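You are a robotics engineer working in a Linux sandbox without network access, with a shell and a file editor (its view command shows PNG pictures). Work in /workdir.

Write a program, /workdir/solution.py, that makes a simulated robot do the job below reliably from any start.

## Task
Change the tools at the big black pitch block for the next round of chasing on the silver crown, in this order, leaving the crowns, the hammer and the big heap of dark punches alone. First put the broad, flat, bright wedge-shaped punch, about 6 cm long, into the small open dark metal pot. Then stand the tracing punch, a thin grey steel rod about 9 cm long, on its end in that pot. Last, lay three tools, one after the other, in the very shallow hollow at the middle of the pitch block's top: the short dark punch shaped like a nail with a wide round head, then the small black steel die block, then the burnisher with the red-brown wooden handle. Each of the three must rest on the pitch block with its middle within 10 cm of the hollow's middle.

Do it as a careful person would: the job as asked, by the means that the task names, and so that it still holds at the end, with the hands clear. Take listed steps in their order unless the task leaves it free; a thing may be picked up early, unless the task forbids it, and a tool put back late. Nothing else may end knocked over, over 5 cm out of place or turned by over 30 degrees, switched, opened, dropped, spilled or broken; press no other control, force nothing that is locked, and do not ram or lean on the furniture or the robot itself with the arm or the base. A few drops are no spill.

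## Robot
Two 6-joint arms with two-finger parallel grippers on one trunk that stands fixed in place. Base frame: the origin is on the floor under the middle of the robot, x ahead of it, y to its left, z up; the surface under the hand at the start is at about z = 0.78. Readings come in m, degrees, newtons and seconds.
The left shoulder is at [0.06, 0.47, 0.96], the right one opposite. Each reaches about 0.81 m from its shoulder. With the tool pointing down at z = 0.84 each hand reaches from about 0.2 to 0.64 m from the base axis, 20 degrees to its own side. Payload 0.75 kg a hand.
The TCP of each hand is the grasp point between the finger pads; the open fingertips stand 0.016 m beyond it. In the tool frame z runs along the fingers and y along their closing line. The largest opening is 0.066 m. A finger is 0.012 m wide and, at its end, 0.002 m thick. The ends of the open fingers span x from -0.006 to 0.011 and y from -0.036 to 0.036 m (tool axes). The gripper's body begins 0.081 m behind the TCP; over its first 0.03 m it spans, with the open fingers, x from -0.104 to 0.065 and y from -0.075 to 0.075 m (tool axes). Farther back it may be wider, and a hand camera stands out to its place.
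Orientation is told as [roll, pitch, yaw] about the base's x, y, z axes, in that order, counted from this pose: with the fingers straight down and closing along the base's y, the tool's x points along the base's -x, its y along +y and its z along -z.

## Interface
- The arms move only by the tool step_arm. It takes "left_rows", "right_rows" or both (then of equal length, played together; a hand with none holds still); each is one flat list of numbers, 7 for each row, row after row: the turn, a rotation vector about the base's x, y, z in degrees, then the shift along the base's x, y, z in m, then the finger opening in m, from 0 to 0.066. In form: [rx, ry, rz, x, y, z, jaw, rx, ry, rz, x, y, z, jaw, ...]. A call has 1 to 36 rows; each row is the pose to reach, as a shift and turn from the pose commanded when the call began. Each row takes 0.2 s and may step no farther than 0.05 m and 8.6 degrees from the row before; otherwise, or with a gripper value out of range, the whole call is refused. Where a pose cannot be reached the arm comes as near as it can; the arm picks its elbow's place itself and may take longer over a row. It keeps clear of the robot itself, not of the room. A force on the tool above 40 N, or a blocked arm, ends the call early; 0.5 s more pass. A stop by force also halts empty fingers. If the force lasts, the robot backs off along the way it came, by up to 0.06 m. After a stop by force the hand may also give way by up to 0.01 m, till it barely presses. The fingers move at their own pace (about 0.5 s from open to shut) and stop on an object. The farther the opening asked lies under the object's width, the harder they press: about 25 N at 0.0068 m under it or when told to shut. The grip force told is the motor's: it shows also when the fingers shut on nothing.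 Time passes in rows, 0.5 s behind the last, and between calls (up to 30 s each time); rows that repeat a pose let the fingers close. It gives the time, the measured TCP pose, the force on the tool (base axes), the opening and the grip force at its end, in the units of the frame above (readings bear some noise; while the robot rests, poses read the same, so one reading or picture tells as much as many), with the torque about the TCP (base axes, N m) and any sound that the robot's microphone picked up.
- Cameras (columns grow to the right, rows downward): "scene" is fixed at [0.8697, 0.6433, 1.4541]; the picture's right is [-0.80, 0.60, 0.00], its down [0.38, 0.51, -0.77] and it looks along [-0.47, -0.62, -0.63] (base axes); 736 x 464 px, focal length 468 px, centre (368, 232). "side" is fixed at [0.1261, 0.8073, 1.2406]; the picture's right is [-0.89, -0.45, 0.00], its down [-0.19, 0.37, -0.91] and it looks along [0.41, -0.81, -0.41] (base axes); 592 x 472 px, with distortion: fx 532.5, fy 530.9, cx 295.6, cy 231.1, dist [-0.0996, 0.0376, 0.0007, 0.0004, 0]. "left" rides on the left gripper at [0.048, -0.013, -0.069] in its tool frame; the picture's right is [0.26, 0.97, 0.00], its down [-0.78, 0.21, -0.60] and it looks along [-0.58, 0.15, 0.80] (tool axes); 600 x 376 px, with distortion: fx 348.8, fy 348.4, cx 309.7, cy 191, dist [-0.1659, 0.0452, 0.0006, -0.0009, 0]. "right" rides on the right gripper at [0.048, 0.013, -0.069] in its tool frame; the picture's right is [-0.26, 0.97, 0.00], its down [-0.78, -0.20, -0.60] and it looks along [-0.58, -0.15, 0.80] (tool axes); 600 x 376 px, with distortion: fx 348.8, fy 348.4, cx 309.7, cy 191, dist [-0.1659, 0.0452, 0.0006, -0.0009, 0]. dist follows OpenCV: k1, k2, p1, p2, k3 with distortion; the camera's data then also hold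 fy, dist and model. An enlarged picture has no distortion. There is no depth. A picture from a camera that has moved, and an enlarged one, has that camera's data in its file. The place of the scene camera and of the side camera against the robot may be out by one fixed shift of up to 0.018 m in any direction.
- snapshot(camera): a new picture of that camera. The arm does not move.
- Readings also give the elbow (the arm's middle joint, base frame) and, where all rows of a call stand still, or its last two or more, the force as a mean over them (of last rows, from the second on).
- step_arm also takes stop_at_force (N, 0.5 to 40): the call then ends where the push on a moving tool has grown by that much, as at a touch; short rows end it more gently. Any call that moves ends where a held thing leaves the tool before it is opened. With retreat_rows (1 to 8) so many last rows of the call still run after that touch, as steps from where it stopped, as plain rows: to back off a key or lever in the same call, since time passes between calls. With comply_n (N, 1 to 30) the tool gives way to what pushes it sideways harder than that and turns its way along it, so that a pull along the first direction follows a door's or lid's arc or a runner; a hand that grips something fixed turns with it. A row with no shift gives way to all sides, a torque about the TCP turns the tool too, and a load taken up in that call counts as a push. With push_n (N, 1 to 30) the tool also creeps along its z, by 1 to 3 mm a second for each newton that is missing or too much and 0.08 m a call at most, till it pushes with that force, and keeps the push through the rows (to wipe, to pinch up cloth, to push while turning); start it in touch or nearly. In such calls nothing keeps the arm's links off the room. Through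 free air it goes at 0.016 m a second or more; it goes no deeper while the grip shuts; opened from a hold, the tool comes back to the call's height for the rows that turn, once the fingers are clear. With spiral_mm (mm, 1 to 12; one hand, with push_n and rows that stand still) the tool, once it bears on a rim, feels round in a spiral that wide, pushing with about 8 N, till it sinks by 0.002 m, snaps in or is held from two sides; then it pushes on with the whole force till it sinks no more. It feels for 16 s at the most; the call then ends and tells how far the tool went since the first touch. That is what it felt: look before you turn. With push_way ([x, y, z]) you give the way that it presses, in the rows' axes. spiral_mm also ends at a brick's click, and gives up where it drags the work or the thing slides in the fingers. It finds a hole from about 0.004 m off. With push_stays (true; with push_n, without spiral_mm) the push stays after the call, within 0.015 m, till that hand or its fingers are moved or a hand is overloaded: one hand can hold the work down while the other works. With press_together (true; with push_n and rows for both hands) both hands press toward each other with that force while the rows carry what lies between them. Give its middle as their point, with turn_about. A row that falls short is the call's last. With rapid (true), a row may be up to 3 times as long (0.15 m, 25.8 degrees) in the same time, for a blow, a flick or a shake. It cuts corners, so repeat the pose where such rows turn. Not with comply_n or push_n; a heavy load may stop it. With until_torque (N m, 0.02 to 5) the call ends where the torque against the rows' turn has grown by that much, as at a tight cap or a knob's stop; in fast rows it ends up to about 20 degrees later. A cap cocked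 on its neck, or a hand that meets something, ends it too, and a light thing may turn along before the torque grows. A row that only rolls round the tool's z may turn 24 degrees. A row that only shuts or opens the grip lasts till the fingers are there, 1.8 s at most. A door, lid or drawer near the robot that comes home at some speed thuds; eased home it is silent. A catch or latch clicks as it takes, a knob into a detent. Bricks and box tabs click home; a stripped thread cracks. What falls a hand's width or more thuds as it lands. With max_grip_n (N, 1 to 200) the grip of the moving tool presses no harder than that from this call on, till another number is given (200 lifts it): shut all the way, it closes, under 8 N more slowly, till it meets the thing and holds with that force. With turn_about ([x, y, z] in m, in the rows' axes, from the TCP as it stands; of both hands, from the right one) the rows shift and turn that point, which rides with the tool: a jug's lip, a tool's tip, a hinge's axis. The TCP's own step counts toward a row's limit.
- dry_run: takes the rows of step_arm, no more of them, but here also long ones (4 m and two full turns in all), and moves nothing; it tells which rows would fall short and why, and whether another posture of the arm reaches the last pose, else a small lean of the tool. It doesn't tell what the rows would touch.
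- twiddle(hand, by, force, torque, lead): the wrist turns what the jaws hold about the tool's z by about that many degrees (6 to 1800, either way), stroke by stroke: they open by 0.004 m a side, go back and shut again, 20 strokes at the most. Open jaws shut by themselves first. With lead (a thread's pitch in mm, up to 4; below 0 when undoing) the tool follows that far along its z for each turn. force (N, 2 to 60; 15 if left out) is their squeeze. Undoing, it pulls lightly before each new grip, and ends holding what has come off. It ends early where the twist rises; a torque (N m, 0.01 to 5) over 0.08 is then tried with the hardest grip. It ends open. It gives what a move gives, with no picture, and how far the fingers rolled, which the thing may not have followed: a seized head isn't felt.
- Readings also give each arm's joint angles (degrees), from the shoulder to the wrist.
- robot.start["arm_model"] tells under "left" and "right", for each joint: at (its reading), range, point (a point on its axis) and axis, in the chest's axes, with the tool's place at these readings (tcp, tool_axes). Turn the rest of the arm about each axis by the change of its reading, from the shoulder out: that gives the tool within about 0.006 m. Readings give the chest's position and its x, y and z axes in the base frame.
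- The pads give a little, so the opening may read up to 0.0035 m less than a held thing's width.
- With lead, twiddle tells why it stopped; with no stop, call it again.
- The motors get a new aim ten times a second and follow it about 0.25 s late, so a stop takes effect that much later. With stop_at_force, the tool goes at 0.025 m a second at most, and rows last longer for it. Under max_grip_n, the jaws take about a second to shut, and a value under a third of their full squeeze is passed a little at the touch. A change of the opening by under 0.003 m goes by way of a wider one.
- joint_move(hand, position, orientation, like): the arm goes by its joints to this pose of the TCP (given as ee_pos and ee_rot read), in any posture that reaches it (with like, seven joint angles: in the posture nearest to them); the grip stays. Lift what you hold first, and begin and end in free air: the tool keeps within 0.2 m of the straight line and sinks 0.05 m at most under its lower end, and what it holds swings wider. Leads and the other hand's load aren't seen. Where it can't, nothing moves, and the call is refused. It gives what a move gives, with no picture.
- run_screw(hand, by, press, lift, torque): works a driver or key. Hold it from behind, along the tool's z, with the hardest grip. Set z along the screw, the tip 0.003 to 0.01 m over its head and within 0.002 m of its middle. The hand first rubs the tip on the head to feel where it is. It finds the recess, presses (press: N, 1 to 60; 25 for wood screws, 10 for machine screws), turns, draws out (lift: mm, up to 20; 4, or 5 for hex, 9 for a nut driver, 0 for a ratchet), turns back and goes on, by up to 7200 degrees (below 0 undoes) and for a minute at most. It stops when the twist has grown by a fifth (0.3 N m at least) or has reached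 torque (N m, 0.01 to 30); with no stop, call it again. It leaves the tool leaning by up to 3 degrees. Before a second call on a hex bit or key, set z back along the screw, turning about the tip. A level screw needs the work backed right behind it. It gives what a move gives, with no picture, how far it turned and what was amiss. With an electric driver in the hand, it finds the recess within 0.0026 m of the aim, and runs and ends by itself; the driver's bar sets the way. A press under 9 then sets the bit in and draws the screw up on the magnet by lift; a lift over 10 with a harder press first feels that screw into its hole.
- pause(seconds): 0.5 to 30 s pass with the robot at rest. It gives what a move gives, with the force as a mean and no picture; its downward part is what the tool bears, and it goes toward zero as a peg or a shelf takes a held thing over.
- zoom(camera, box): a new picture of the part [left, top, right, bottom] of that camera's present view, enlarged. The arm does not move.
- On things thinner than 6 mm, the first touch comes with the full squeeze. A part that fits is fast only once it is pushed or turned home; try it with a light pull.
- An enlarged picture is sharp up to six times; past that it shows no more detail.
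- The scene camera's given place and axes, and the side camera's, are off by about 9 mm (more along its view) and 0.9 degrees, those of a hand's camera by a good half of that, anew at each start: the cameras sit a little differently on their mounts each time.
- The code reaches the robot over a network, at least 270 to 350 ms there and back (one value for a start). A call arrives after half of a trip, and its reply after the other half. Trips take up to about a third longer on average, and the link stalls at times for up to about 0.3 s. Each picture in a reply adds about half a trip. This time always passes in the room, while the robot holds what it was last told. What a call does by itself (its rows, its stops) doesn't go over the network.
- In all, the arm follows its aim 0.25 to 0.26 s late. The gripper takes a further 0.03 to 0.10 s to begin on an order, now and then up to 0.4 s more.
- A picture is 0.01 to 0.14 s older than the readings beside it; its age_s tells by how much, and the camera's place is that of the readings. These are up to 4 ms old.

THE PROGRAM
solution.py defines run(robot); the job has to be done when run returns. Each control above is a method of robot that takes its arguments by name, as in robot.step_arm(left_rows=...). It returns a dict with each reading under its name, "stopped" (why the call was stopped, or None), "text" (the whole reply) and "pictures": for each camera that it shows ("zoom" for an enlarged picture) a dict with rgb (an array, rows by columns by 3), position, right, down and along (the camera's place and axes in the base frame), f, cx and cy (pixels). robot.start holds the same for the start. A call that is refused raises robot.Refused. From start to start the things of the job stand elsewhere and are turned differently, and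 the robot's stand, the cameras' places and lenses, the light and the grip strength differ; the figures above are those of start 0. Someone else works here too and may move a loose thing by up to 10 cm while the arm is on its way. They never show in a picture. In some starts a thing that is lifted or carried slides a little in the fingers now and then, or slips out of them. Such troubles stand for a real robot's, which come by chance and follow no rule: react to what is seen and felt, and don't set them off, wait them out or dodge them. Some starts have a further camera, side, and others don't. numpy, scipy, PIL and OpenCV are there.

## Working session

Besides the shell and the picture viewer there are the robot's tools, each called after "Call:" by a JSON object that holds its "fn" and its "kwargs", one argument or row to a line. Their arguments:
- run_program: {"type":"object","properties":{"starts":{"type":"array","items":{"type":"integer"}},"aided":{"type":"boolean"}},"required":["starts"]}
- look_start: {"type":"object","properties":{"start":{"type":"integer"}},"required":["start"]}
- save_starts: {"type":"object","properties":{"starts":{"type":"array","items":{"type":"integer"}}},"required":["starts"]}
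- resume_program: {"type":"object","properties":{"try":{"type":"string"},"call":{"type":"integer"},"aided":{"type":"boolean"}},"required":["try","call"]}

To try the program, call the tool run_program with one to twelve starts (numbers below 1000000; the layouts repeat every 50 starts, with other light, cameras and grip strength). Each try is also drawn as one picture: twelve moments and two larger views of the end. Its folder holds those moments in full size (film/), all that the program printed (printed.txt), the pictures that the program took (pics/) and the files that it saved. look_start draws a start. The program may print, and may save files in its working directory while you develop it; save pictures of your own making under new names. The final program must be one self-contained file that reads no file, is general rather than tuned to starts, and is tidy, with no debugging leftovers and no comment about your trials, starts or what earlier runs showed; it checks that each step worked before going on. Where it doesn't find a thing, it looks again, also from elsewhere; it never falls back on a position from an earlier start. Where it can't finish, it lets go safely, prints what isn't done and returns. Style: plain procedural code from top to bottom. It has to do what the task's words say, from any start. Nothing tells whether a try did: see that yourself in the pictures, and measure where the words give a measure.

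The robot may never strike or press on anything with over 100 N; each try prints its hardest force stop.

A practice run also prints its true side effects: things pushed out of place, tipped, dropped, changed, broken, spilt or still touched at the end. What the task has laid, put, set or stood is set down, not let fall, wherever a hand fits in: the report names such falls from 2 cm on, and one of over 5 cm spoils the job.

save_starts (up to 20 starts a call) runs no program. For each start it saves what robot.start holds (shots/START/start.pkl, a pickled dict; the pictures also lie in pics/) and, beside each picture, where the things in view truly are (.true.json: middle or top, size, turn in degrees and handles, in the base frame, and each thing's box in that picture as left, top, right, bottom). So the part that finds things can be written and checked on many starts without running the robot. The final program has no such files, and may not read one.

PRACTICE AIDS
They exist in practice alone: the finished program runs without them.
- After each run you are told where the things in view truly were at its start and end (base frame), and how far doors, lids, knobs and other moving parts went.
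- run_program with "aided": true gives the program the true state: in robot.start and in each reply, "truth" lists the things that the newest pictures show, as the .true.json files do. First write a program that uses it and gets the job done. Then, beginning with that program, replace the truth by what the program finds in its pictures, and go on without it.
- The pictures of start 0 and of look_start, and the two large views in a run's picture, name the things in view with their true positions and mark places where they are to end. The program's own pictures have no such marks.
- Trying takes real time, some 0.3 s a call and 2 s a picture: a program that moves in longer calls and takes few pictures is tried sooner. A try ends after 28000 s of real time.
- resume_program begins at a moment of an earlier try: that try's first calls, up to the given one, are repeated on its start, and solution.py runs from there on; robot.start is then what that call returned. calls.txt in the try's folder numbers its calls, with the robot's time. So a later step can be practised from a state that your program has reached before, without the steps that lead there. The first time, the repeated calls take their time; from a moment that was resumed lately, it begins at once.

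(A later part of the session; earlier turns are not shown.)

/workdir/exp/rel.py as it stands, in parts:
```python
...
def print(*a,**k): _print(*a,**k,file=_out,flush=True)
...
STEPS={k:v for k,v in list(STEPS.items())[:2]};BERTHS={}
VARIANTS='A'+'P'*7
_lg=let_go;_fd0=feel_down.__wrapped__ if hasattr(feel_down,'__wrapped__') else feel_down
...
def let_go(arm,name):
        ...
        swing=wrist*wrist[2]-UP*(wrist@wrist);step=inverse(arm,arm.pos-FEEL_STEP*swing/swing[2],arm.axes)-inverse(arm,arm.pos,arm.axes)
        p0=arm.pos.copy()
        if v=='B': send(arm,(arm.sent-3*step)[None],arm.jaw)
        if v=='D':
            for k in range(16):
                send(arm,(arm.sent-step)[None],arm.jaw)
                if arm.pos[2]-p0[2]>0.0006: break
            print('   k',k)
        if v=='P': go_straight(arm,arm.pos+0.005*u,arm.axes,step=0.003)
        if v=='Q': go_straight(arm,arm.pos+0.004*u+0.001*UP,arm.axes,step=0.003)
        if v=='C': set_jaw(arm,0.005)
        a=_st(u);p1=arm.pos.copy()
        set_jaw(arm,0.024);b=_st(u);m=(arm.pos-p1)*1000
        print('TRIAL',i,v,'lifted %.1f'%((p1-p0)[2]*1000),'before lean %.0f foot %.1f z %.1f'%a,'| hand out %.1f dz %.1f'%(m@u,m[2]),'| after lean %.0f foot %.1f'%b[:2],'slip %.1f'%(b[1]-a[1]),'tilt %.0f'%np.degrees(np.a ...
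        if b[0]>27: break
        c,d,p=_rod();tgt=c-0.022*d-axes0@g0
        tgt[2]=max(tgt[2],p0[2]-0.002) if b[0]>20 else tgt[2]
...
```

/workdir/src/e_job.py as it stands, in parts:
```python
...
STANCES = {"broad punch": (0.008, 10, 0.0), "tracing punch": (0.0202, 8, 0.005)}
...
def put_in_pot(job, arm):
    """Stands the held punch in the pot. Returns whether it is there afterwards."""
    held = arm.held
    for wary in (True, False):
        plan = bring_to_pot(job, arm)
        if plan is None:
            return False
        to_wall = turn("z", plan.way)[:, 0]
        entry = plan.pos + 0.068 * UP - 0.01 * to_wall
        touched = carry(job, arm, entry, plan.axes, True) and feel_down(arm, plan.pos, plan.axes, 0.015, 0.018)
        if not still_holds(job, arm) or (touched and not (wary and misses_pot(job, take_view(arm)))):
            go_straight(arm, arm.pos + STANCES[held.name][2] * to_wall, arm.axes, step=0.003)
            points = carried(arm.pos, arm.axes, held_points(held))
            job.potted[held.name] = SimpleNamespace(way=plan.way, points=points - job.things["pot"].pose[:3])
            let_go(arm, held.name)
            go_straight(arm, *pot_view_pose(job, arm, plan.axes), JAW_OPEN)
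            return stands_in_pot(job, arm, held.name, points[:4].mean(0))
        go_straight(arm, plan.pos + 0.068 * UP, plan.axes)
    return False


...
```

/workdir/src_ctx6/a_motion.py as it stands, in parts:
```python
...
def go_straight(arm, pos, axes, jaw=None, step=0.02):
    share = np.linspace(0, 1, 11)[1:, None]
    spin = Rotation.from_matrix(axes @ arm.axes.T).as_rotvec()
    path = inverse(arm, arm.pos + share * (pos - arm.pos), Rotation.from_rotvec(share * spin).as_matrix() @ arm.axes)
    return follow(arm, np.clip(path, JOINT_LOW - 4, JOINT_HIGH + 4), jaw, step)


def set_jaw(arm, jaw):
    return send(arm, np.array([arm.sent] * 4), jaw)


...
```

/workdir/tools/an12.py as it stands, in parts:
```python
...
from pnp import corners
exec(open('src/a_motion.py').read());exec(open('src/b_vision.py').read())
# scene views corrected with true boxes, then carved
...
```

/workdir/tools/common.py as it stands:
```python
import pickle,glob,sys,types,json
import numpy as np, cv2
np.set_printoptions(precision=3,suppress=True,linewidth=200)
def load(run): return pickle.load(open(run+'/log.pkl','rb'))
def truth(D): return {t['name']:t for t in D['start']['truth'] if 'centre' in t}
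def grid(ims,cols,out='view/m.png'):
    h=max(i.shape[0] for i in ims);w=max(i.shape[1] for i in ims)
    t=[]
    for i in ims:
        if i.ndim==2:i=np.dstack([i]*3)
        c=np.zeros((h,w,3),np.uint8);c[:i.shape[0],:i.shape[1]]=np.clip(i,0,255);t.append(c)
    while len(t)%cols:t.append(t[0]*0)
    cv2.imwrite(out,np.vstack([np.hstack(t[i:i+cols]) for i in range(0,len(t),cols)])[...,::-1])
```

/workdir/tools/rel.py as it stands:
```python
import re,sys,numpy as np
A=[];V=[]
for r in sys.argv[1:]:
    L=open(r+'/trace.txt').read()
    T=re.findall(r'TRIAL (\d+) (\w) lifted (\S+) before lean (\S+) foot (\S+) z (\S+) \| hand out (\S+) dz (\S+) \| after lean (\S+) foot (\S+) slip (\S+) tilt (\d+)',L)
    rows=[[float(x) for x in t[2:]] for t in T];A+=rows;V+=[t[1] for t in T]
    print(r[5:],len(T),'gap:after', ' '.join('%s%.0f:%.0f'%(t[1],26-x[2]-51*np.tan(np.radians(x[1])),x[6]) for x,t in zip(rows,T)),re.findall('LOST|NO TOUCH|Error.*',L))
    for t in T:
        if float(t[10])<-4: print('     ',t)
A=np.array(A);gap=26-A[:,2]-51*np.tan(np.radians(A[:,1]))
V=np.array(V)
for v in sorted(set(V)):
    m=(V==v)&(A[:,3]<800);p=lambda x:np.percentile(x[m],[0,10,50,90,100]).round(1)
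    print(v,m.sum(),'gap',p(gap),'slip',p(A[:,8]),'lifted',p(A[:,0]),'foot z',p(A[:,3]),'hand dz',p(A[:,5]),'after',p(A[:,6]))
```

Call:
{"fn": "run_program", "kwargs": {
  "starts": [211,28,71,74,70,166],
  "aided": true
}}

```text
start 211: the program ran to its end; ended at 460 s after 266 calls; force stops 0; side effects: none; picture: runs/046_start211/film.png
truly, at the start (base frame, m): broad punch middle [0.48, 0.08, 0.854], turned -90.0 degrees; punch pot middle [0.75, 0.406, 0.807], turned 85.0 degrees; tracing punch middle [0.44, -0.04, 0.854], turned -90.0 degrees; punch pot top [0.75, 0.406, 0.784], turned 85.0 degrees; doming punch middle [0.519, 0.316, 0.785], turned 68.0 degrees; pitch block hollow top [0.555, 0.022, 0.842], turned 90.0 degrees; steel die block middle [0.416, 0.325, 0.788], turned -87.0 degrees; burnisher middle [0.495, -0.398, 0.788], turned 177.0 degrees; pitch block middle [0.518, 0.023, 0.819], turned 90.0 degrees; silver offcut middle [0.544, 0.055, 0.843], turned 90.0 degrees
truly, at the end (base frame, m): broad punch middle [0.732, 0.398, 0.812], turned -169.0 degrees; punch pot middle [0.719, 0.395, 0.807], turned 83.0 degrees; tracing punch middle [0.698, 0.385, 0.823], turned 15.0 degrees; punch pot top [0.719, 0.395, 0.784], turned 83.0 degrees; doming punch middle [0.519, 0.316, 0.785], turned 68.0 degrees; pitch block hollow top [0.555, 0.022, 0.842], turned 90.0 degrees; steel die block middle [0.416, 0.325, 0.788], turned -87.0 degrees; burnisher middle [0.495, -0.398, 0.788], turned 177.0 degrees; scale tare button middle [0.594, 0.535, 0.799], slid to -0.0 (shut 0.0, open 0.002)
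truly, parts that move: scale tare button slides from 0 (shut) to 2 (open) mm: -0 at the start, -0 to -0 on the way, -0 at the end; far left upper drawer slides from 0 (shut) to 340 (open) mm: 0 at the start, 0 to 0 on the way, 0 at the end; middle left upper drawer slides from 0 (shut) to 340 (open) mm: 0 at the start, 0 to 0 on the way, 0 at the end

start 28: the program ran to its end; ended at 453 s after 254 calls; force stops 0; side effects: none; picture: runs/046_start28/film.png
truly, at the start (base frame, m): broad punch middle [0.43, 0.08, 0.854], turned -90.0 degrees; punch pot middle [0.552, 0.431, 0.807], turned 144.0 degrees; tracing punch middle [0.39, -0.04, 0.854], turned -90.0 degrees; punch pot top [0.552, 0.431, 0.784], turned 144.0 degrees; doming punch middle [0.375, 0.345, 0.785], turned 143.0 degrees; pitch block hollow top [0.505, 0.022, 0.842], turned 90.0 degrees; steel die block middle [0.356, 0.417, 0.788], turned 151.0 degrees; burnisher middle [0.602, -0.473, 0.788], turned -48.0 degrees; pitch block middle [0.468, 0.023, 0.819], turned 90.0 degrees; scale tare button middle [0.544, 0.535, 0.799], slid to -0.0 (shut 0.0, open 0.002); far left upper drawer middle [0.427, 0.395, 0.637], slid to 0.0 (shut 0.0, open 0.34); scale middle [0.63, 0.59, 0.789], turned -90.0 degrees
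truly, at the end (base frame, m): broad punch middle [0.561, 0.427, 0.812], turned 118.0 degrees; punch pot middle [0.554, 0.438, 0.807], turned 145.0 degrees; tracing punch middle [0.553, 0.463, 0.824], turned -92.0 degrees; punch pot top [0.554, 0.438, 0.784], turned 145.0 degrees; doming punch middle [0.375, 0.345, 0.785], turned 143.0 degrees; pitch block hollow top [0.505, 0.022, 0.842], turned 90.0 degrees; steel die block middle [0.356, 0.417, 0.788], turned 151.0 degrees; burnisher middle [0.602, -0.473, 0.788], turned -48.0 degrees; scale tare button middle [0.544, 0.535, 0.799], slid to -0.0 (shut 0.0, open 0.002); far left upper drawer middle [0.427, 0.395, 0.637], slid to 0.0 (shut 0.0, open 0.34); scale middle [0.63, 0.59, 0.789], turned -90.0 degrees
truly, parts that move: scale tare button slides from 0 (shut) to 2 (open) mm: -0 at the start, -0 to -0 on the way, -0 at the end; far left upper drawer slides from 0 (shut) to 340 (open) mm: 0 at the start, 0 to 0 on the way, 0 at the end; middle left upper drawer slides from 0 (shut) to 340 (open) mm: 0 at the start, 0 to 0 on the way, 0 at the end; middle left lower drawer slides from 0 (shut) to 340 (open) mm: 0 at the start, 0 to 0 on the way, 0 at the end

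start 71: the program ran to its end; ended at 450 s after 263 calls; force stops 0; side effects: none; picture: runs/046_start71/film.png
truly, at the start (base frame, m): broad punch middle [0.48, 0.08, 0.854], turned -90.0 degrees; punch pot middle [0.639, 0.397, 0.807], turned 36.0 degrees; tracing punch middle [0.44, -0.04, 0.854], turned -90.0 degrees; punch pot top [0.639, 0.397, 0.784], turned 36.0 degrees; doming punch middle [0.541, 0.383, 0.785], turned 129.0 degrees; pitch block hollow top [0.555, 0.022, 0.842], turned 90.0 degrees; steel die block middle [0.369, 0.332, 0.788], turned -142.0 degrees; burnisher middle [0.655, -0.431, 0.788], turned -70.0 degrees; pitch block middle [0.518, 0.023, 0.819], turned 90.0 degrees; silver offcut middle [0.544, 0.055, 0.843], turned 90.0 degrees; scale tare button middle [0.594, 0.535, 0.799], slid to -0.0 (shut 0.0, open 0.002)
truly, at the end (base frame, m): broad punch middle [0.621, 0.424, 0.812], turned 121.0 degrees; punch pot middle [0.614, 0.436, 0.807], turned 31.0 degrees; tracing punch middle [0.6, 0.457, 0.824], turned -58.0 degrees; punch pot top [0.614, 0.436, 0.784], turned 31.0 degrees; doming punch middle [0.541, 0.383, 0.785], turned 129.0 degrees; pitch block hollow top [0.555, 0.022, 0.842], turned 90.0 degrees; steel die block middle [0.369, 0.332, 0.788], turned -142.0 degrees; burnisher middle [0.655, -0.431, 0.788], turned -70.0 degrees; scale tare button middle [0.594, 0.535, 0.799], slid to -0.0 (shut 0.0, open 0.002)
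truly, parts that move: scale tare button slides from 0 (shut) to 2 (open) mm: -0 at the start, -0 to -0 on the way, -0 at the end

start 74: the program ran to its end; ended at 421 s after 250 calls; force stops 0; side effects: none; picture: runs/046_start74/film.png
truly, at the start (base frame, m): broad punch middle [0.43, 0.13, 0.854], turned -90.0 degrees; punch pot middle [0.459, 0.485, 0.807], turned 108.0 degrees; tracing punch middle [0.39, 0.01, 0.854], turned -90.0 degrees; punch pot top [0.459, 0.485, 0.784], turned 108.0 degrees; doming punch middle [0.405, 0.384, 0.785], turned -113.0 degrees; pitch block hollow top [0.505, 0.072, 0.842], turned 90.0 degrees; steel die block middle [0.313, 0.407, 0.788], turned 41.0 degrees; burnisher middle [0.464, -0.325, 0.788], turned -86.0 degrees; pitch block middle [0.468, 0.073, 0.819], turned 90.0 degrees; silver offcut middle [0.494, 0.105, 0.843], turned 90.0 degrees; scale tare button middle [0.544, 0.585, 0.799], slid to -0.0 (shut 0.0, open 0.002); middle left upper drawer middle [0.427, -0.125, 0.637], slid to 0.0 (shut 0.0, open 0.34)
truly, at the end (base frame, m): broad punch middle [0.467, 0.483, 0.812], turned 149.0 degrees; punch pot middle [0.456, 0.491, 0.807], turned 106.0 degrees; tracing punch middle [0.445, 0.511, 0.823], turned -57.0 degrees; punch pot top [0.456, 0.491, 0.784], turned 106.0 degrees; doming punch middle [0.405, 0.384, 0.785], turned -113.0 degrees; pitch block hollow top [0.505, 0.072, 0.842], turned 90.0 degrees; steel die block middle [0.313, 0.407, 0.788], turned 41.0 degrees; burnisher middle [0.464, -0.325, 0.788], turned -86.0 degrees; scale tare button middle [0.544, 0.585, 0.799], slid to -0.0 (shut 0.0, open 0.002); far left upper drawer middle [0.427, 0.445, 0.637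], slid to 0.0 (shut 0.0, open 0.34); scale middle [0.63, 0.64, 0.789], turned -90.0 degrees
truly, parts that move: scale tare button slides from 0 (shut) to 2 (open) mm: -0 at the start, -0 to -0 on the way, -0 at the end; middle left upper drawer slides from 0 (shut) to 340 (open) mm: 0 at the start, 0 to 0 on the way, 0 at the end; far left upper drawer slides from 0 (shut) to 340 (open) mm: 0 at the start, 0 to 0 on the way, 0 at the end; far left lower drawer slides from 0 (shut) to 340 (open) mm: 0 at the start, 0 to 0 on the way, 0 at the end; middle left lower drawer slides from 0 (shut) to 340 (open) mm: 0 at the start, 0 to 0 on the way, 0 at the end

start 70: the program ran to its end; ended at 432 s after 261 calls; force stops 0; side effects: none; picture: runs/046_start70/film.png
truly, at the start (base frame, m): broad punch middle [0.43, 0.13, 0.854], turned -90.0 degrees; punch pot middle [0.555, 0.481, 0.807], turned 70.0 degrees; tracing punch middle [0.39, 0.01, 0.854], turned -90.0 degrees; punch pot top [0.555, 0.481, 0.784], turned 70.0 degrees; doming punch middle [0.429, 0.38, 0.785], turned -115.0 degrees; pitch block hollow top [0.505, 0.072, 0.842], turned 90.0 degrees; steel die block middle [0.347, 0.396, 0.788], turned -111.0 degrees; burnisher middle [0.475, -0.328, 0.788], turned 111.0 degrees; pitch block middle [0.468, 0.073, 0.819], turned 90.0 degrees; silver offcut middle [0.494, 0.105, 0.843], turned 90.0 degrees; scale tare button middle [0.544, 0.585, 0.799], slid to -0.0 (shut 0.0, open 0.002)
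truly, at the end (base frame, m): broad punch middle [0.563, 0.473, 0.812], turned 107.0 degrees; punch pot middle [0.558, 0.487, 0.807], turned 71.0 degrees; tracing punch middle [0.559, 0.51, 0.823], turned -95.0 degrees; punch pot top [0.558, 0.487, 0.784], turned 71.0 degrees; doming punch middle [0.429, 0.38, 0.785], turned -115.0 degrees; pitch block hollow top [0.505, 0.072, 0.842], turned 90.0 degrees; steel die block middle [0.347, 0.396, 0.788], turned -111.0 degrees; burnisher middle [0.475, -0.328, 0.788], turned 111.0 degrees; scale tare button middle [0.544, 0.585, 0.799], slid to -0.0 (shut 0.0, open 0.002); scale middle [0.63, 0.64, 0.789], turned -90.0 degrees
truly, parts that move: scale tare button slides from 0 (shut) to 2 (open) mm: -0 at the start, -0 to -0 on the way, -0 at the end

start 166: the program ran to its end; ended at 446 s after 255 calls; force stops 0; side effects: none; picture: runs/046_start166/film.png
truly, at the start (base frame, m): broad punch middle [0.48, 0.03, 0.854], turned -90.0 degrees; punch pot middle [0.63, 0.388, 0.807], turned 39.0 degrees; tracing punch middle [0.44, -0.09, 0.854], turned -90.0 degrees; punch pot top [0.63, 0.388, 0.784], turned 39.0 degrees; doming punch middle [0.533, 0.298, 0.785], turned 5.0 degrees; pitch block hollow top [0.555, -0.028, 0.842], turned 90.0 degrees; steel die block middle [0.407, 0.373, 0.788], turned 59.0 degrees; burnisher middle [0.559, -0.412, 0.788], turned 95.0 degrees; pitch block middle [0.518, -0.027, 0.819], turned 90.0 degrees; silver offcut middle [0.544, 0.005, 0.843], turned 90.0 degrees; scale tare button middle [0.594, 0.485, 0.799], slid to -0.0 (shut 0.0, open 0.002); far left upper drawer middle [0.477, 0.345, 0.637], slid to 0.0 (shut 0.0, open 0.34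)
truly, at the end (base frame, m): broad punch middle [0.627, 0.387, 0.812], turned 130.0 degrees; punch pot middle [0.618, 0.398, 0.807], turned 39.0 degrees; tracing punch middle [0.604, 0.417, 0.823], turned -51.0 degrees; punch pot top [0.618, 0.398, 0.784], turned 39.0 degrees; doming punch middle [0.533, 0.298, 0.785], turned 5.0 degrees; pitch block hollow top [0.555, -0.028, 0.842], turned 90.0 degrees; steel die block middle [0.407, 0.373, 0.788], turned 59.0 degrees; burnisher middle [0.559, -0.412, 0.788], turned 95.0 degrees; scale tare button middle [0.594, 0.485, 0.799], slid to -0.0 (shut 0.0, open 0.002); scale middle [0.68, 0.54, 0.789], turned -90.0 degrees
truly, parts that move: scale tare button slides from 0 (shut) to 2 (open) mm: -0 at the start, -0 to -0 on the way, -0 at the end; far left upper drawer slides from 0 (shut) to 340 (open) mm: 0 at the start, 0 to 0 on the way, 0 at the end
```

```bash
cd /workdir && python tools/rel.py runs/046*
```

```text
046_start166 8 gap:after A-1:6 P0:8 P-1:9 P-1:9 P-0:8 P-1:7 P-1:8 P0:8 []
046_start211 8 gap:after A0:9 P-0:10 P-0:11 P1:10 P-1:9 P-0:10 P-1:7 P-0:9 []
046_start28 8 gap:after A-0:13 P0:9 P0:8 P-1:9 P2:10 P0:9 P3:14 P0:9 []
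046_start70 8 gap:after A0:9 P-1:8 P-0:10 P0:10 P0:9 P2:12 P0:10 P1:13 []
046_start71 8 gap:after A-1:6 P-0:10 P-0:8 P-1:11 P-1:9 P-1:8 P-1:8 P-1:9 []
046_start74 8 gap:after A-0:10 P0:8 P-0:8 P-1:9 P1:12 P-1:10 P-0:9 P-0:8 []
A 6 gap [-0.9 -0.9 -0.3  0.2  0.2] slip [-2.4 -1.4  0.   0.1  0.2] lifted [0. 0. 0. 0. 0.] foot z [783.7 784.  784.4 784.6 784.6] hand dz [-1.7 -1.5 -0.1  0.2  0.4] after [ 6.   6.   9.  11.5 13. ]
P 42 gap [-1.  -0.8 -0.4  0.8  3.1] slip [-1.4 -0.9  0.   0.7  1.5] lifted [-0.5 -0.1  0.2  0.8  1.7] foot z [783.5 783.6 784.5 784.6 785.6] hand dz [-2.2 -1.5 -0.2  0.3  1. ] after [ 7.  8.  9. 11. 14.]
```

```bash
cd /workdir && python - <<'EOF'
import sys,glob;sys.path.insert(0,'/workdir/tools')
from common import *
for r in sorted(glob.glob('runs/046*')):
    L=[e['r'] for e in load(r)['log'] if e['kind']=='step_arm'];out=[]
    for a,b,c in zip(L,L[1:],L[2:]):
        p=np.array(b['left_ee_pos'])
        if p[1]>0.25 and p[2]<0.88 and b['left_grip_width']<0.01 and 0.02<c['left_grip_width']<0.03:
            T=lambda x,n:np.array([t['centre'] for t in x['truth'] if t['name']==n and 'centre' in t and t['centre'][1]>0.2][0])
            u=T(a,'tracing punch')-T(a,'punch pot');u[2]=0;u/=np.linalg.norm(u)
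            out.append('%.1f/%.0f'%(1000*(p-a['left_ee_pos'])@u,1000*(T(b,'punch pot')-T(a,'punch pot'))@u))
    print(r[5:],'hand/pot moved',' '.join(out))
EOF
```

```text
046_start166 hand/pot moved 4.1/3 3.5/0 3.4/1 3.0/1 2.9/1 2.9/1 2.3/1 2.5/1 0.1/0
046_start211 hand/pot moved 4.1/2 4.7/1 4.0/2 3.7/3 4.3/1 3.2/1 4.8/3 3.4/3 0.5/0
046_start28 hand/pot moved 1.6/1 1.7/0 1.5/0 0.7/0 1.4/0 0.2/0 1.1/0 0.4/0 0.1/0
046_start70 hand/pot moved 0.7/1 1.0/0 1.3/0 0.8/0 0.5/0 0.9/0 1.5/0 1.3/0 0.2/0
046_start71 hand/pot moved 3.8/4 4.8/3 4.2/4 5.2/3 4.7/2 4.2/4 5.6/5 4.6/4 0.1/0
046_start74 hand/pot moved 0.8/0 0.9/1 0.9/0 1.2/0 1.6/0 1.5/0 0.3/0 0.3/0 -0.1/0
```

```bash
cd /workdir && python - <<'EOF'
def sub(path, old, new):
    s = open(path).read()
    assert s.count(old) == 1, (path, old, s.count(old))
    open(path, 'w').write(s.replace(old, new))
sub('src/a_motion.py','''def set_jaw(arm, jaw):
''','''def slide(arm, shift):
    """Moves the tool by a few millimetres, aiming farther each time till the readings show that it has followed."""
    pos, axes = arm.pos, arm.axes
    for share in np.arange(1, 3, 0.4):
        if (arm.pos - pos) @ shift >= 0.7 * shift @ shift or not go_straight(arm, pos + share * shift, axes, step=0.003):
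            break


def set_jaw(arm, jaw):
''')
sub('src/e_job.py','''            go_straight(arm, arm.pos + STANCES[held.name][2] * to_wall, arm.axes, step=0.003)
''','''            slide(arm, STANCES[held.name][2] * to_wall)
''')
sub('exp/rel.py',"go_straight(arm,arm.pos+0.005*u,arm.axes,step=0.003)","n0=_S.n;slide(arm,0.005*u);print('SLIDE calls %d moved %.1f'%(_S.n-n0,(arm.pos-p0)@u*1000))")
sub('exp/rel.py',"VARIANTS='A'+'P'*7","VARIANTS='A'+'P'*9")
EOF
tools/build.sh rel
```

```text
1343 solution.py
```

Call:
{"fn": "run_program", "kwargs": {
  "starts": [28,74,70,79],
  "aided": true
}}

```text
start 28: the program ran to its end; ended at 509 s after 292 calls; force stops 0; side effects: none; picture: runs/047_start28/film.png
truly, at the start (base frame, m): broad punch middle [0.43, 0.08, 0.854], turned -90.0 degrees; punch pot middle [0.552, 0.431, 0.807], turned 144.0 degrees; tracing punch middle [0.39, -0.04, 0.854], turned -90.0 degrees; punch pot top [0.552, 0.431, 0.784], turned 144.0 degrees; doming punch middle [0.375, 0.345, 0.785], turned 143.0 degrees; pitch block hollow top [0.505, 0.022, 0.842], turned 90.0 degrees; steel die block middle [0.356, 0.417, 0.788], turned 151.0 degrees; burnisher middle [0.602, -0.473, 0.788], turned -48.0 degrees; pitch block middle [0.468, 0.023, 0.819], turned 90.0 degrees; scale tare button middle [0.544, 0.535, 0.799], slid to -0.0 (shut 0.0, open 0.002); far left upper drawer middle [0.427, 0.395, 0.637], slid to 0.0 (shut 0.0, open 0.34); scale middle [0.63, 0.59, 0.789], turned -90.0 degrees
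truly, at the end (base frame, m): broad punch middle [0.538, 0.448, 0.812], turned 130.0 degrees; punch pot middle [0.528, 0.459, 0.807], turned 144.0 degrees; tracing punch middle [0.513, 0.478, 0.824], turned -48.0 degrees; punch pot top [0.528, 0.459, 0.784], turned 144.0 degrees; doming punch middle [0.375, 0.345, 0.785], turned 143.0 degrees; pitch block hollow top [0.505, 0.022, 0.842], turned 90.0 degrees; steel die block middle [0.356, 0.417, 0.788], turned 151.0 degrees; burnisher middle [0.602, -0.473, 0.788], turned -48.0 degrees; scale tare button middle [0.544, 0.535, 0.799], slid to -0.0 (shut 0.0, open 0.002); far left upper drawer middle [0.427, 0.395, 0.637], slid to 0.0 (shut 0.0, open 0.34); scale middle [0.63, 0.59, 0.789], turned -90.0 degrees
truly, parts that move: scale tare button slides from 0 (shut) to 2 (open) mm: -0 at the start, -0 to -0 on the way, -0 at the end; far left upper drawer slides from 0 (shut) to 340 (open) mm: 0 at the start, 0 to 0 on the way, 0 at the end; middle left upper drawer slides from 0 (shut) to 340 (open) mm: 0 at the start, 0 to 0 on the way, 0 at the end; middle left lower drawer slides from 0 (shut) to 340 (open) mm: 0 at the start, 0 to 0 on the way, 0 at the end

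start 74: the program ran to its end; ended at 423 s after 249 calls; force stops 0; side effects: none; picture: runs/047_start74/film.png
truly, at the start (base frame, m): broad punch middle [0.43, 0.13, 0.854], turned -90.0 degrees; punch pot middle [0.459, 0.485, 0.807], turned 108.0 degrees; tracing punch middle [0.39, 0.01, 0.854], turned -90.0 degrees; punch pot top [0.459, 0.485, 0.784], turned 108.0 degrees; doming punch middle [0.405, 0.384, 0.785], turned -113.0 degrees; pitch block hollow top [0.505, 0.072, 0.842], turned 90.0 degrees; steel die block middle [0.313, 0.407, 0.788], turned 41.0 degrees; burnisher middle [0.464, -0.325, 0.788], turned -86.0 degrees; pitch block middle [0.468, 0.073, 0.819], turned 90.0 degrees; silver offcut middle [0.494, 0.105, 0.843], turned 90.0 degrees; scale tare button middle [0.544, 0.585, 0.799], slid to -0.0 (shut 0.0, open 0.002); middle left upper drawer middle [0.427, -0.125, 0.637], slid to 0.0 (shut 0.0, open 0.34)
truly, at the end (base frame, m): broad punch middle [0.466, 0.51, 0.814], turned 107.0 degrees; punch pot middle [0.46, 0.529, 0.807], turned 112.0 degrees; tracing punch middle [0.457, 0.542, 0.818], turned -81.0 degrees; punch pot top [0.46, 0.529, 0.784], turned 112.0 degrees; doming punch middle [0.405, 0.384, 0.785], turned -113.0 degrees; pitch block hollow top [0.505, 0.072, 0.842], turned 90.0 degrees; steel die block middle [0.313, 0.407, 0.788], turned 41.0 degrees; burnisher middle [0.464, -0.325, 0.788], turned -86.0 degrees; scale tare button middle [0.544, 0.585, 0.799], slid to -0.0 (shut 0.0, open 0.002); far left upper drawer middle [0.427, 0.445, 0.637], slid to 0.0 (shut 0.0, open 0.34); scale middle [0.63, 0.64, 0.789], turned -90.0 degrees
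truly, parts that move: scale tare button slides from 0 (shut) to 2 (open) mm: -0 at the start, -0 to -0 on the way, -0 at the end; middle left upper drawer slides from 0 (shut) to 340 (open) mm: 0 at the start, 0 to 0 on the way, 0 at the end; far left upper drawer slides from 0 (shut) to 340 (open) mm: 0 at the start, 0 to 0 on the way, 0 at the end; far left lower drawer slides from 0 (shut) to 340 (open) mm: 0 at the start, 0 to 0 on the way, 0 at the end; middle left lower drawer slides from 0 (shut) to 340 (open) mm: 0 at the start, 0 to 0 on the way, 0 at the end

start 70: the program ran to its end; ended at 520 s after 316 calls; force stops 0; side effects: punch pot was pushed out of place; picture: runs/047_start70/film.png
truly, at the start (base frame, m): broad punch middle [0.43, 0.13, 0.854], turned -90.0 degrees; punch pot middle [0.555, 0.481, 0.807], turned 70.0 degrees; tracing punch middle [0.39, 0.01, 0.854], turned -90.0 degrees; punch pot top [0.555, 0.481, 0.784], turned 70.0 degrees; doming punch middle [0.429, 0.38, 0.785], turned -115.0 degrees; pitch block hollow top [0.505, 0.072, 0.842], turned 90.0 degrees; steel die block middle [0.347, 0.396, 0.788], turned -111.0 degrees; burnisher middle [0.475, -0.328, 0.788], turned 111.0 degrees; pitch block middle [0.468, 0.073, 0.819], turned 90.0 degrees; silver offcut middle [0.494, 0.105, 0.843], turned 90.0 degrees; scale tare button middle [0.544, 0.585, 0.799], slid to -0.0 (shut 0.0, open 0.002)
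truly, at the end (base frame, m): broad punch middle [0.517, 0.519, 0.812], turned 114.0 degrees; punch pot middle [0.511, 0.532, 0.807], turned 47.0 degrees; tracing punch middle [0.505, 0.554, 0.824], turned -62.0 degrees; punch pot top [0.511, 0.532, 0.784], turned 47.0 degrees; doming punch middle [0.429, 0.38, 0.785], turned -115.0 degrees; pitch block hollow top [0.505, 0.072, 0.842], turned 90.0 degrees; steel die block middle [0.347, 0.396, 0.788], turned -111.0 degrees; burnisher middle [0.475, -0.328, 0.788], turned 111.0 degrees; scale tare button middle [0.544, 0.585, 0.799], slid to -0.0 (shut 0.0, open 0.002); scale middle [0.63, 0.64, 0.789], turned -90.0 degrees
truly, parts that move: scale tare button slides from 0 (shut) to 2 (open) mm: -0 at the start, -0 to -0 on the way, -0 at the end

start 79: the program ran to its end; ended at 419 s after 236 calls; force stops 0; side effects: none; picture: runs/047_start79/film.png
truly, at the start (base frame, m): broad punch middle [0.43, 0.13, 0.854], turned -90.0 degrees; punch pot middle [0.591, 0.485, 0.807], turned 54.0 degrees; tracing punch middle [0.39, 0.01, 0.854], turned -90.0 degrees; punch pot top [0.591, 0.485, 0.784], turned 54.0 degrees; doming punch middle [0.489, 0.441, 0.785], turned -162.0 degrees; pitch block hollow top [0.505, 0.072, 0.842], turned 90.0 degrees; steel die block middle [0.333, 0.467, 0.788], turned -180.0 degrees; burnisher middle [0.449, -0.326, 0.788], turned -93.0 degrees; pitch block middle [0.468, 0.073, 0.819], turned 90.0 degrees; silver offcut middle [0.494, 0.105, 0.843], turned 90.0 degrees; scale tare button middle [0.544, 0.585, 0.799], slid to -0.0 (shut 0.0, open 0.002); middle left upper drawer middle [0.427, -0.125, 0.637], slid to 0.0 (shut 0.0, open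 0.34)
truly, at the end (base frame, m): broad punch middle [0.599, 0.507, 0.812], turned 136.0 degrees; punch pot middle [0.589, 0.516, 0.807], turned 50.0 degrees; tracing punch middle [0.592, 0.514, 0.813], turned 86.0 degrees; punch pot top [0.589, 0.516, 0.784], turned 50.0 degrees; doming punch middle [0.489, 0.441, 0.785], turned -162.0 degrees; pitch block hollow top [0.505, 0.072, 0.842], turned 90.0 degrees; steel die block middle [0.333, 0.467, 0.788], turned -180.0 degrees; burnisher middle [0.449, -0.326, 0.788], turned -93.0 degrees; scale tare button middle [0.544, 0.586, 0.799], slid to -0.0 (shut 0.0, open 0.002); scale middle [0.63, 0.641, 0.789], turned -90.0 degrees
truly, parts that move: scale tare button slides from 0 (shut) to 2 (open) mm: -0 at the start, -0 to -0 on the way, -0 at the end; middle left upper drawer slides from 0 (shut) to 340 (open) mm: 0 at the start, 0 to 0 on the way, 0 at the end
```

```bash
cd /workdir && python tools/rel.py runs/047*; for r in runs/047*; do grep SLIDE $r/trace.txt | awk '{printf "%s/%s ",$3,$5}'; echo; done
```

```text
047_start28 10 gap:after A-1:8 P-0:8 P0:11 P0:10 P-1:10 P-0:9 P0:9 P-1:8 P-0:9 P-0:9 []
047_start70 10 gap:after A1:9 P1:11 P0:8 P1:8 P0:10 P1:9 P2:9 P1:12 P1:8 P2:8 []
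047_start74 8 gap:after A-0:13 P0:8 P-0:11 P0:8 P-0:9 P-1:9 P-0:11 P-0:34 []
      ('7', 'P', '0.6', '10', '17.4', '784.6', '1.0', '-0.0', '34', '-9.0', '-26.4', '44')
047_start79 7 gap:after A-0:11 P0:8 P0:9 P-0:9 P0:8 P-0:9 P-1:-42 ['LOST']
A 4 gap [-0.7 -0.6 -0.3  0.4  0.6] slip [-2.8 -2.3 -0.6  0.3  0.4] lifted [0. 0. 0. 0. 0.] foot z [783.6 783.6 784.  784.5 784.5] hand dz [-0.3 -0.2  0.   0.2  0.2] after [ 8.   8.3 10.  12.4 13. ]
P 31 gap [-1.2 -0.6  0.   1.1  2.1] slip [-26.4  -0.8   0.    0.7  10. ] lifted [-0.4 -0.1  0.2  0.6  0.9] foot z [783.7 784.4 784.5 784.6 784.7] hand dz [-0.6 -0.4  0.2  0.5  0.8] after [-42.   8.   9.  11.  34.]
1/4.8 1/4.9 1/4.5 1/4.8 1/5.0 1/4.0 1/4.3 1/4.3 1/4.3 
2/3.8 3/8.1 2/5.4 2/6.2 2/5.8 2/5.7 2/8.2 2/3.5 2/5.6 
3/5.4 3/6.3 2/3.7 2/3.5 2/4.3 2/3.6 2/4.7 
3/5.2 3/6.1 3/6.7 3/5.1 3/5.6 4/4.6 
```

```bash
cd /workdir && ls && cat tools/build.sh && diff -r src src_ctx6
```

```text
R.pkl
exp
final_v1.py
obs.pkl
pics
runs
shots
solution.py
src
src_ctx2
src_ctx3
src_ctx4
src_ctx5
src_ctx6
start0
tools
view
#!/bin/bash
cd /workdir; cat src/*.py > solution.py
[ -n "$1" ] && cat exp/$1.py >> solution.py
python -c "import ast;ast.parse(open('solution.py').read())" && wc -l solution.py
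diff -r src/a_motion.py src_ctx6/a_motion.py
176,183d175
< def slide(arm, shift):
<     """Moves the tool by a few millimetres, aiming farther each time till the readings show that it has followed."""
<     pos, axes = arm.pos, arm.axes
<     for share in np.arange(1, 3, 0.4):
<         if (arm.pos - pos) @ shift >= 0.7 * shift @ shift or not go_straight(arm, pos + share * shift, axes, step=0.003):
<             break
< 
< 
diff -r src/e_job.py src_ctx6/e_job.py
8,10c8,9
< # How far from the pot's middle a punch's foot is set, by how many degrees it leans toward the wall, and how far it is then
< # slid that way. A rod that falls the last bit onto the rim skids on its tip, so it has to rest there before it is let go.
< STANCES = {"broad punch": (0.008, 10, 0.0), "tracing punch": (0.0202, 8, 0.005)}
---
> # How far from the pot's middle a punch's foot is set, and by how many degrees it then leans toward the wall.
> STANCES = {"broad punch": (0.008, 10), "tracing punch": (0.0202, 8)}
66c65
<     pot, (foot, lean, _) = job.things["pot"].pose[:3], STANCES[held.name]
---
>     pot, (foot, lean) = job.things["pot"].pose[:3], STANCES[held.name]
170,171c169
<         # The touch tells the hand's height against the thing better than the readings do.
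<         held = hold_of(thing, np.r_[arm.pos[:2], pos[2] + 0.7 * FEEL_STEP], arm.axes)
---
>         held = hold_of(thing, arm.pos, arm.axes)
240,241c238
<         to_wall = turn("z", plan.way)[:, 0]
<         entry = plan.pos + 0.068 * UP - 0.01 * to_wall
---
>         entry = plan.pos + 0.068 * UP - 0.01 * turn("z", plan.way)[:, 0]
244d240
<             slide(arm, STANCES[held.name][2] * to_wall)
```

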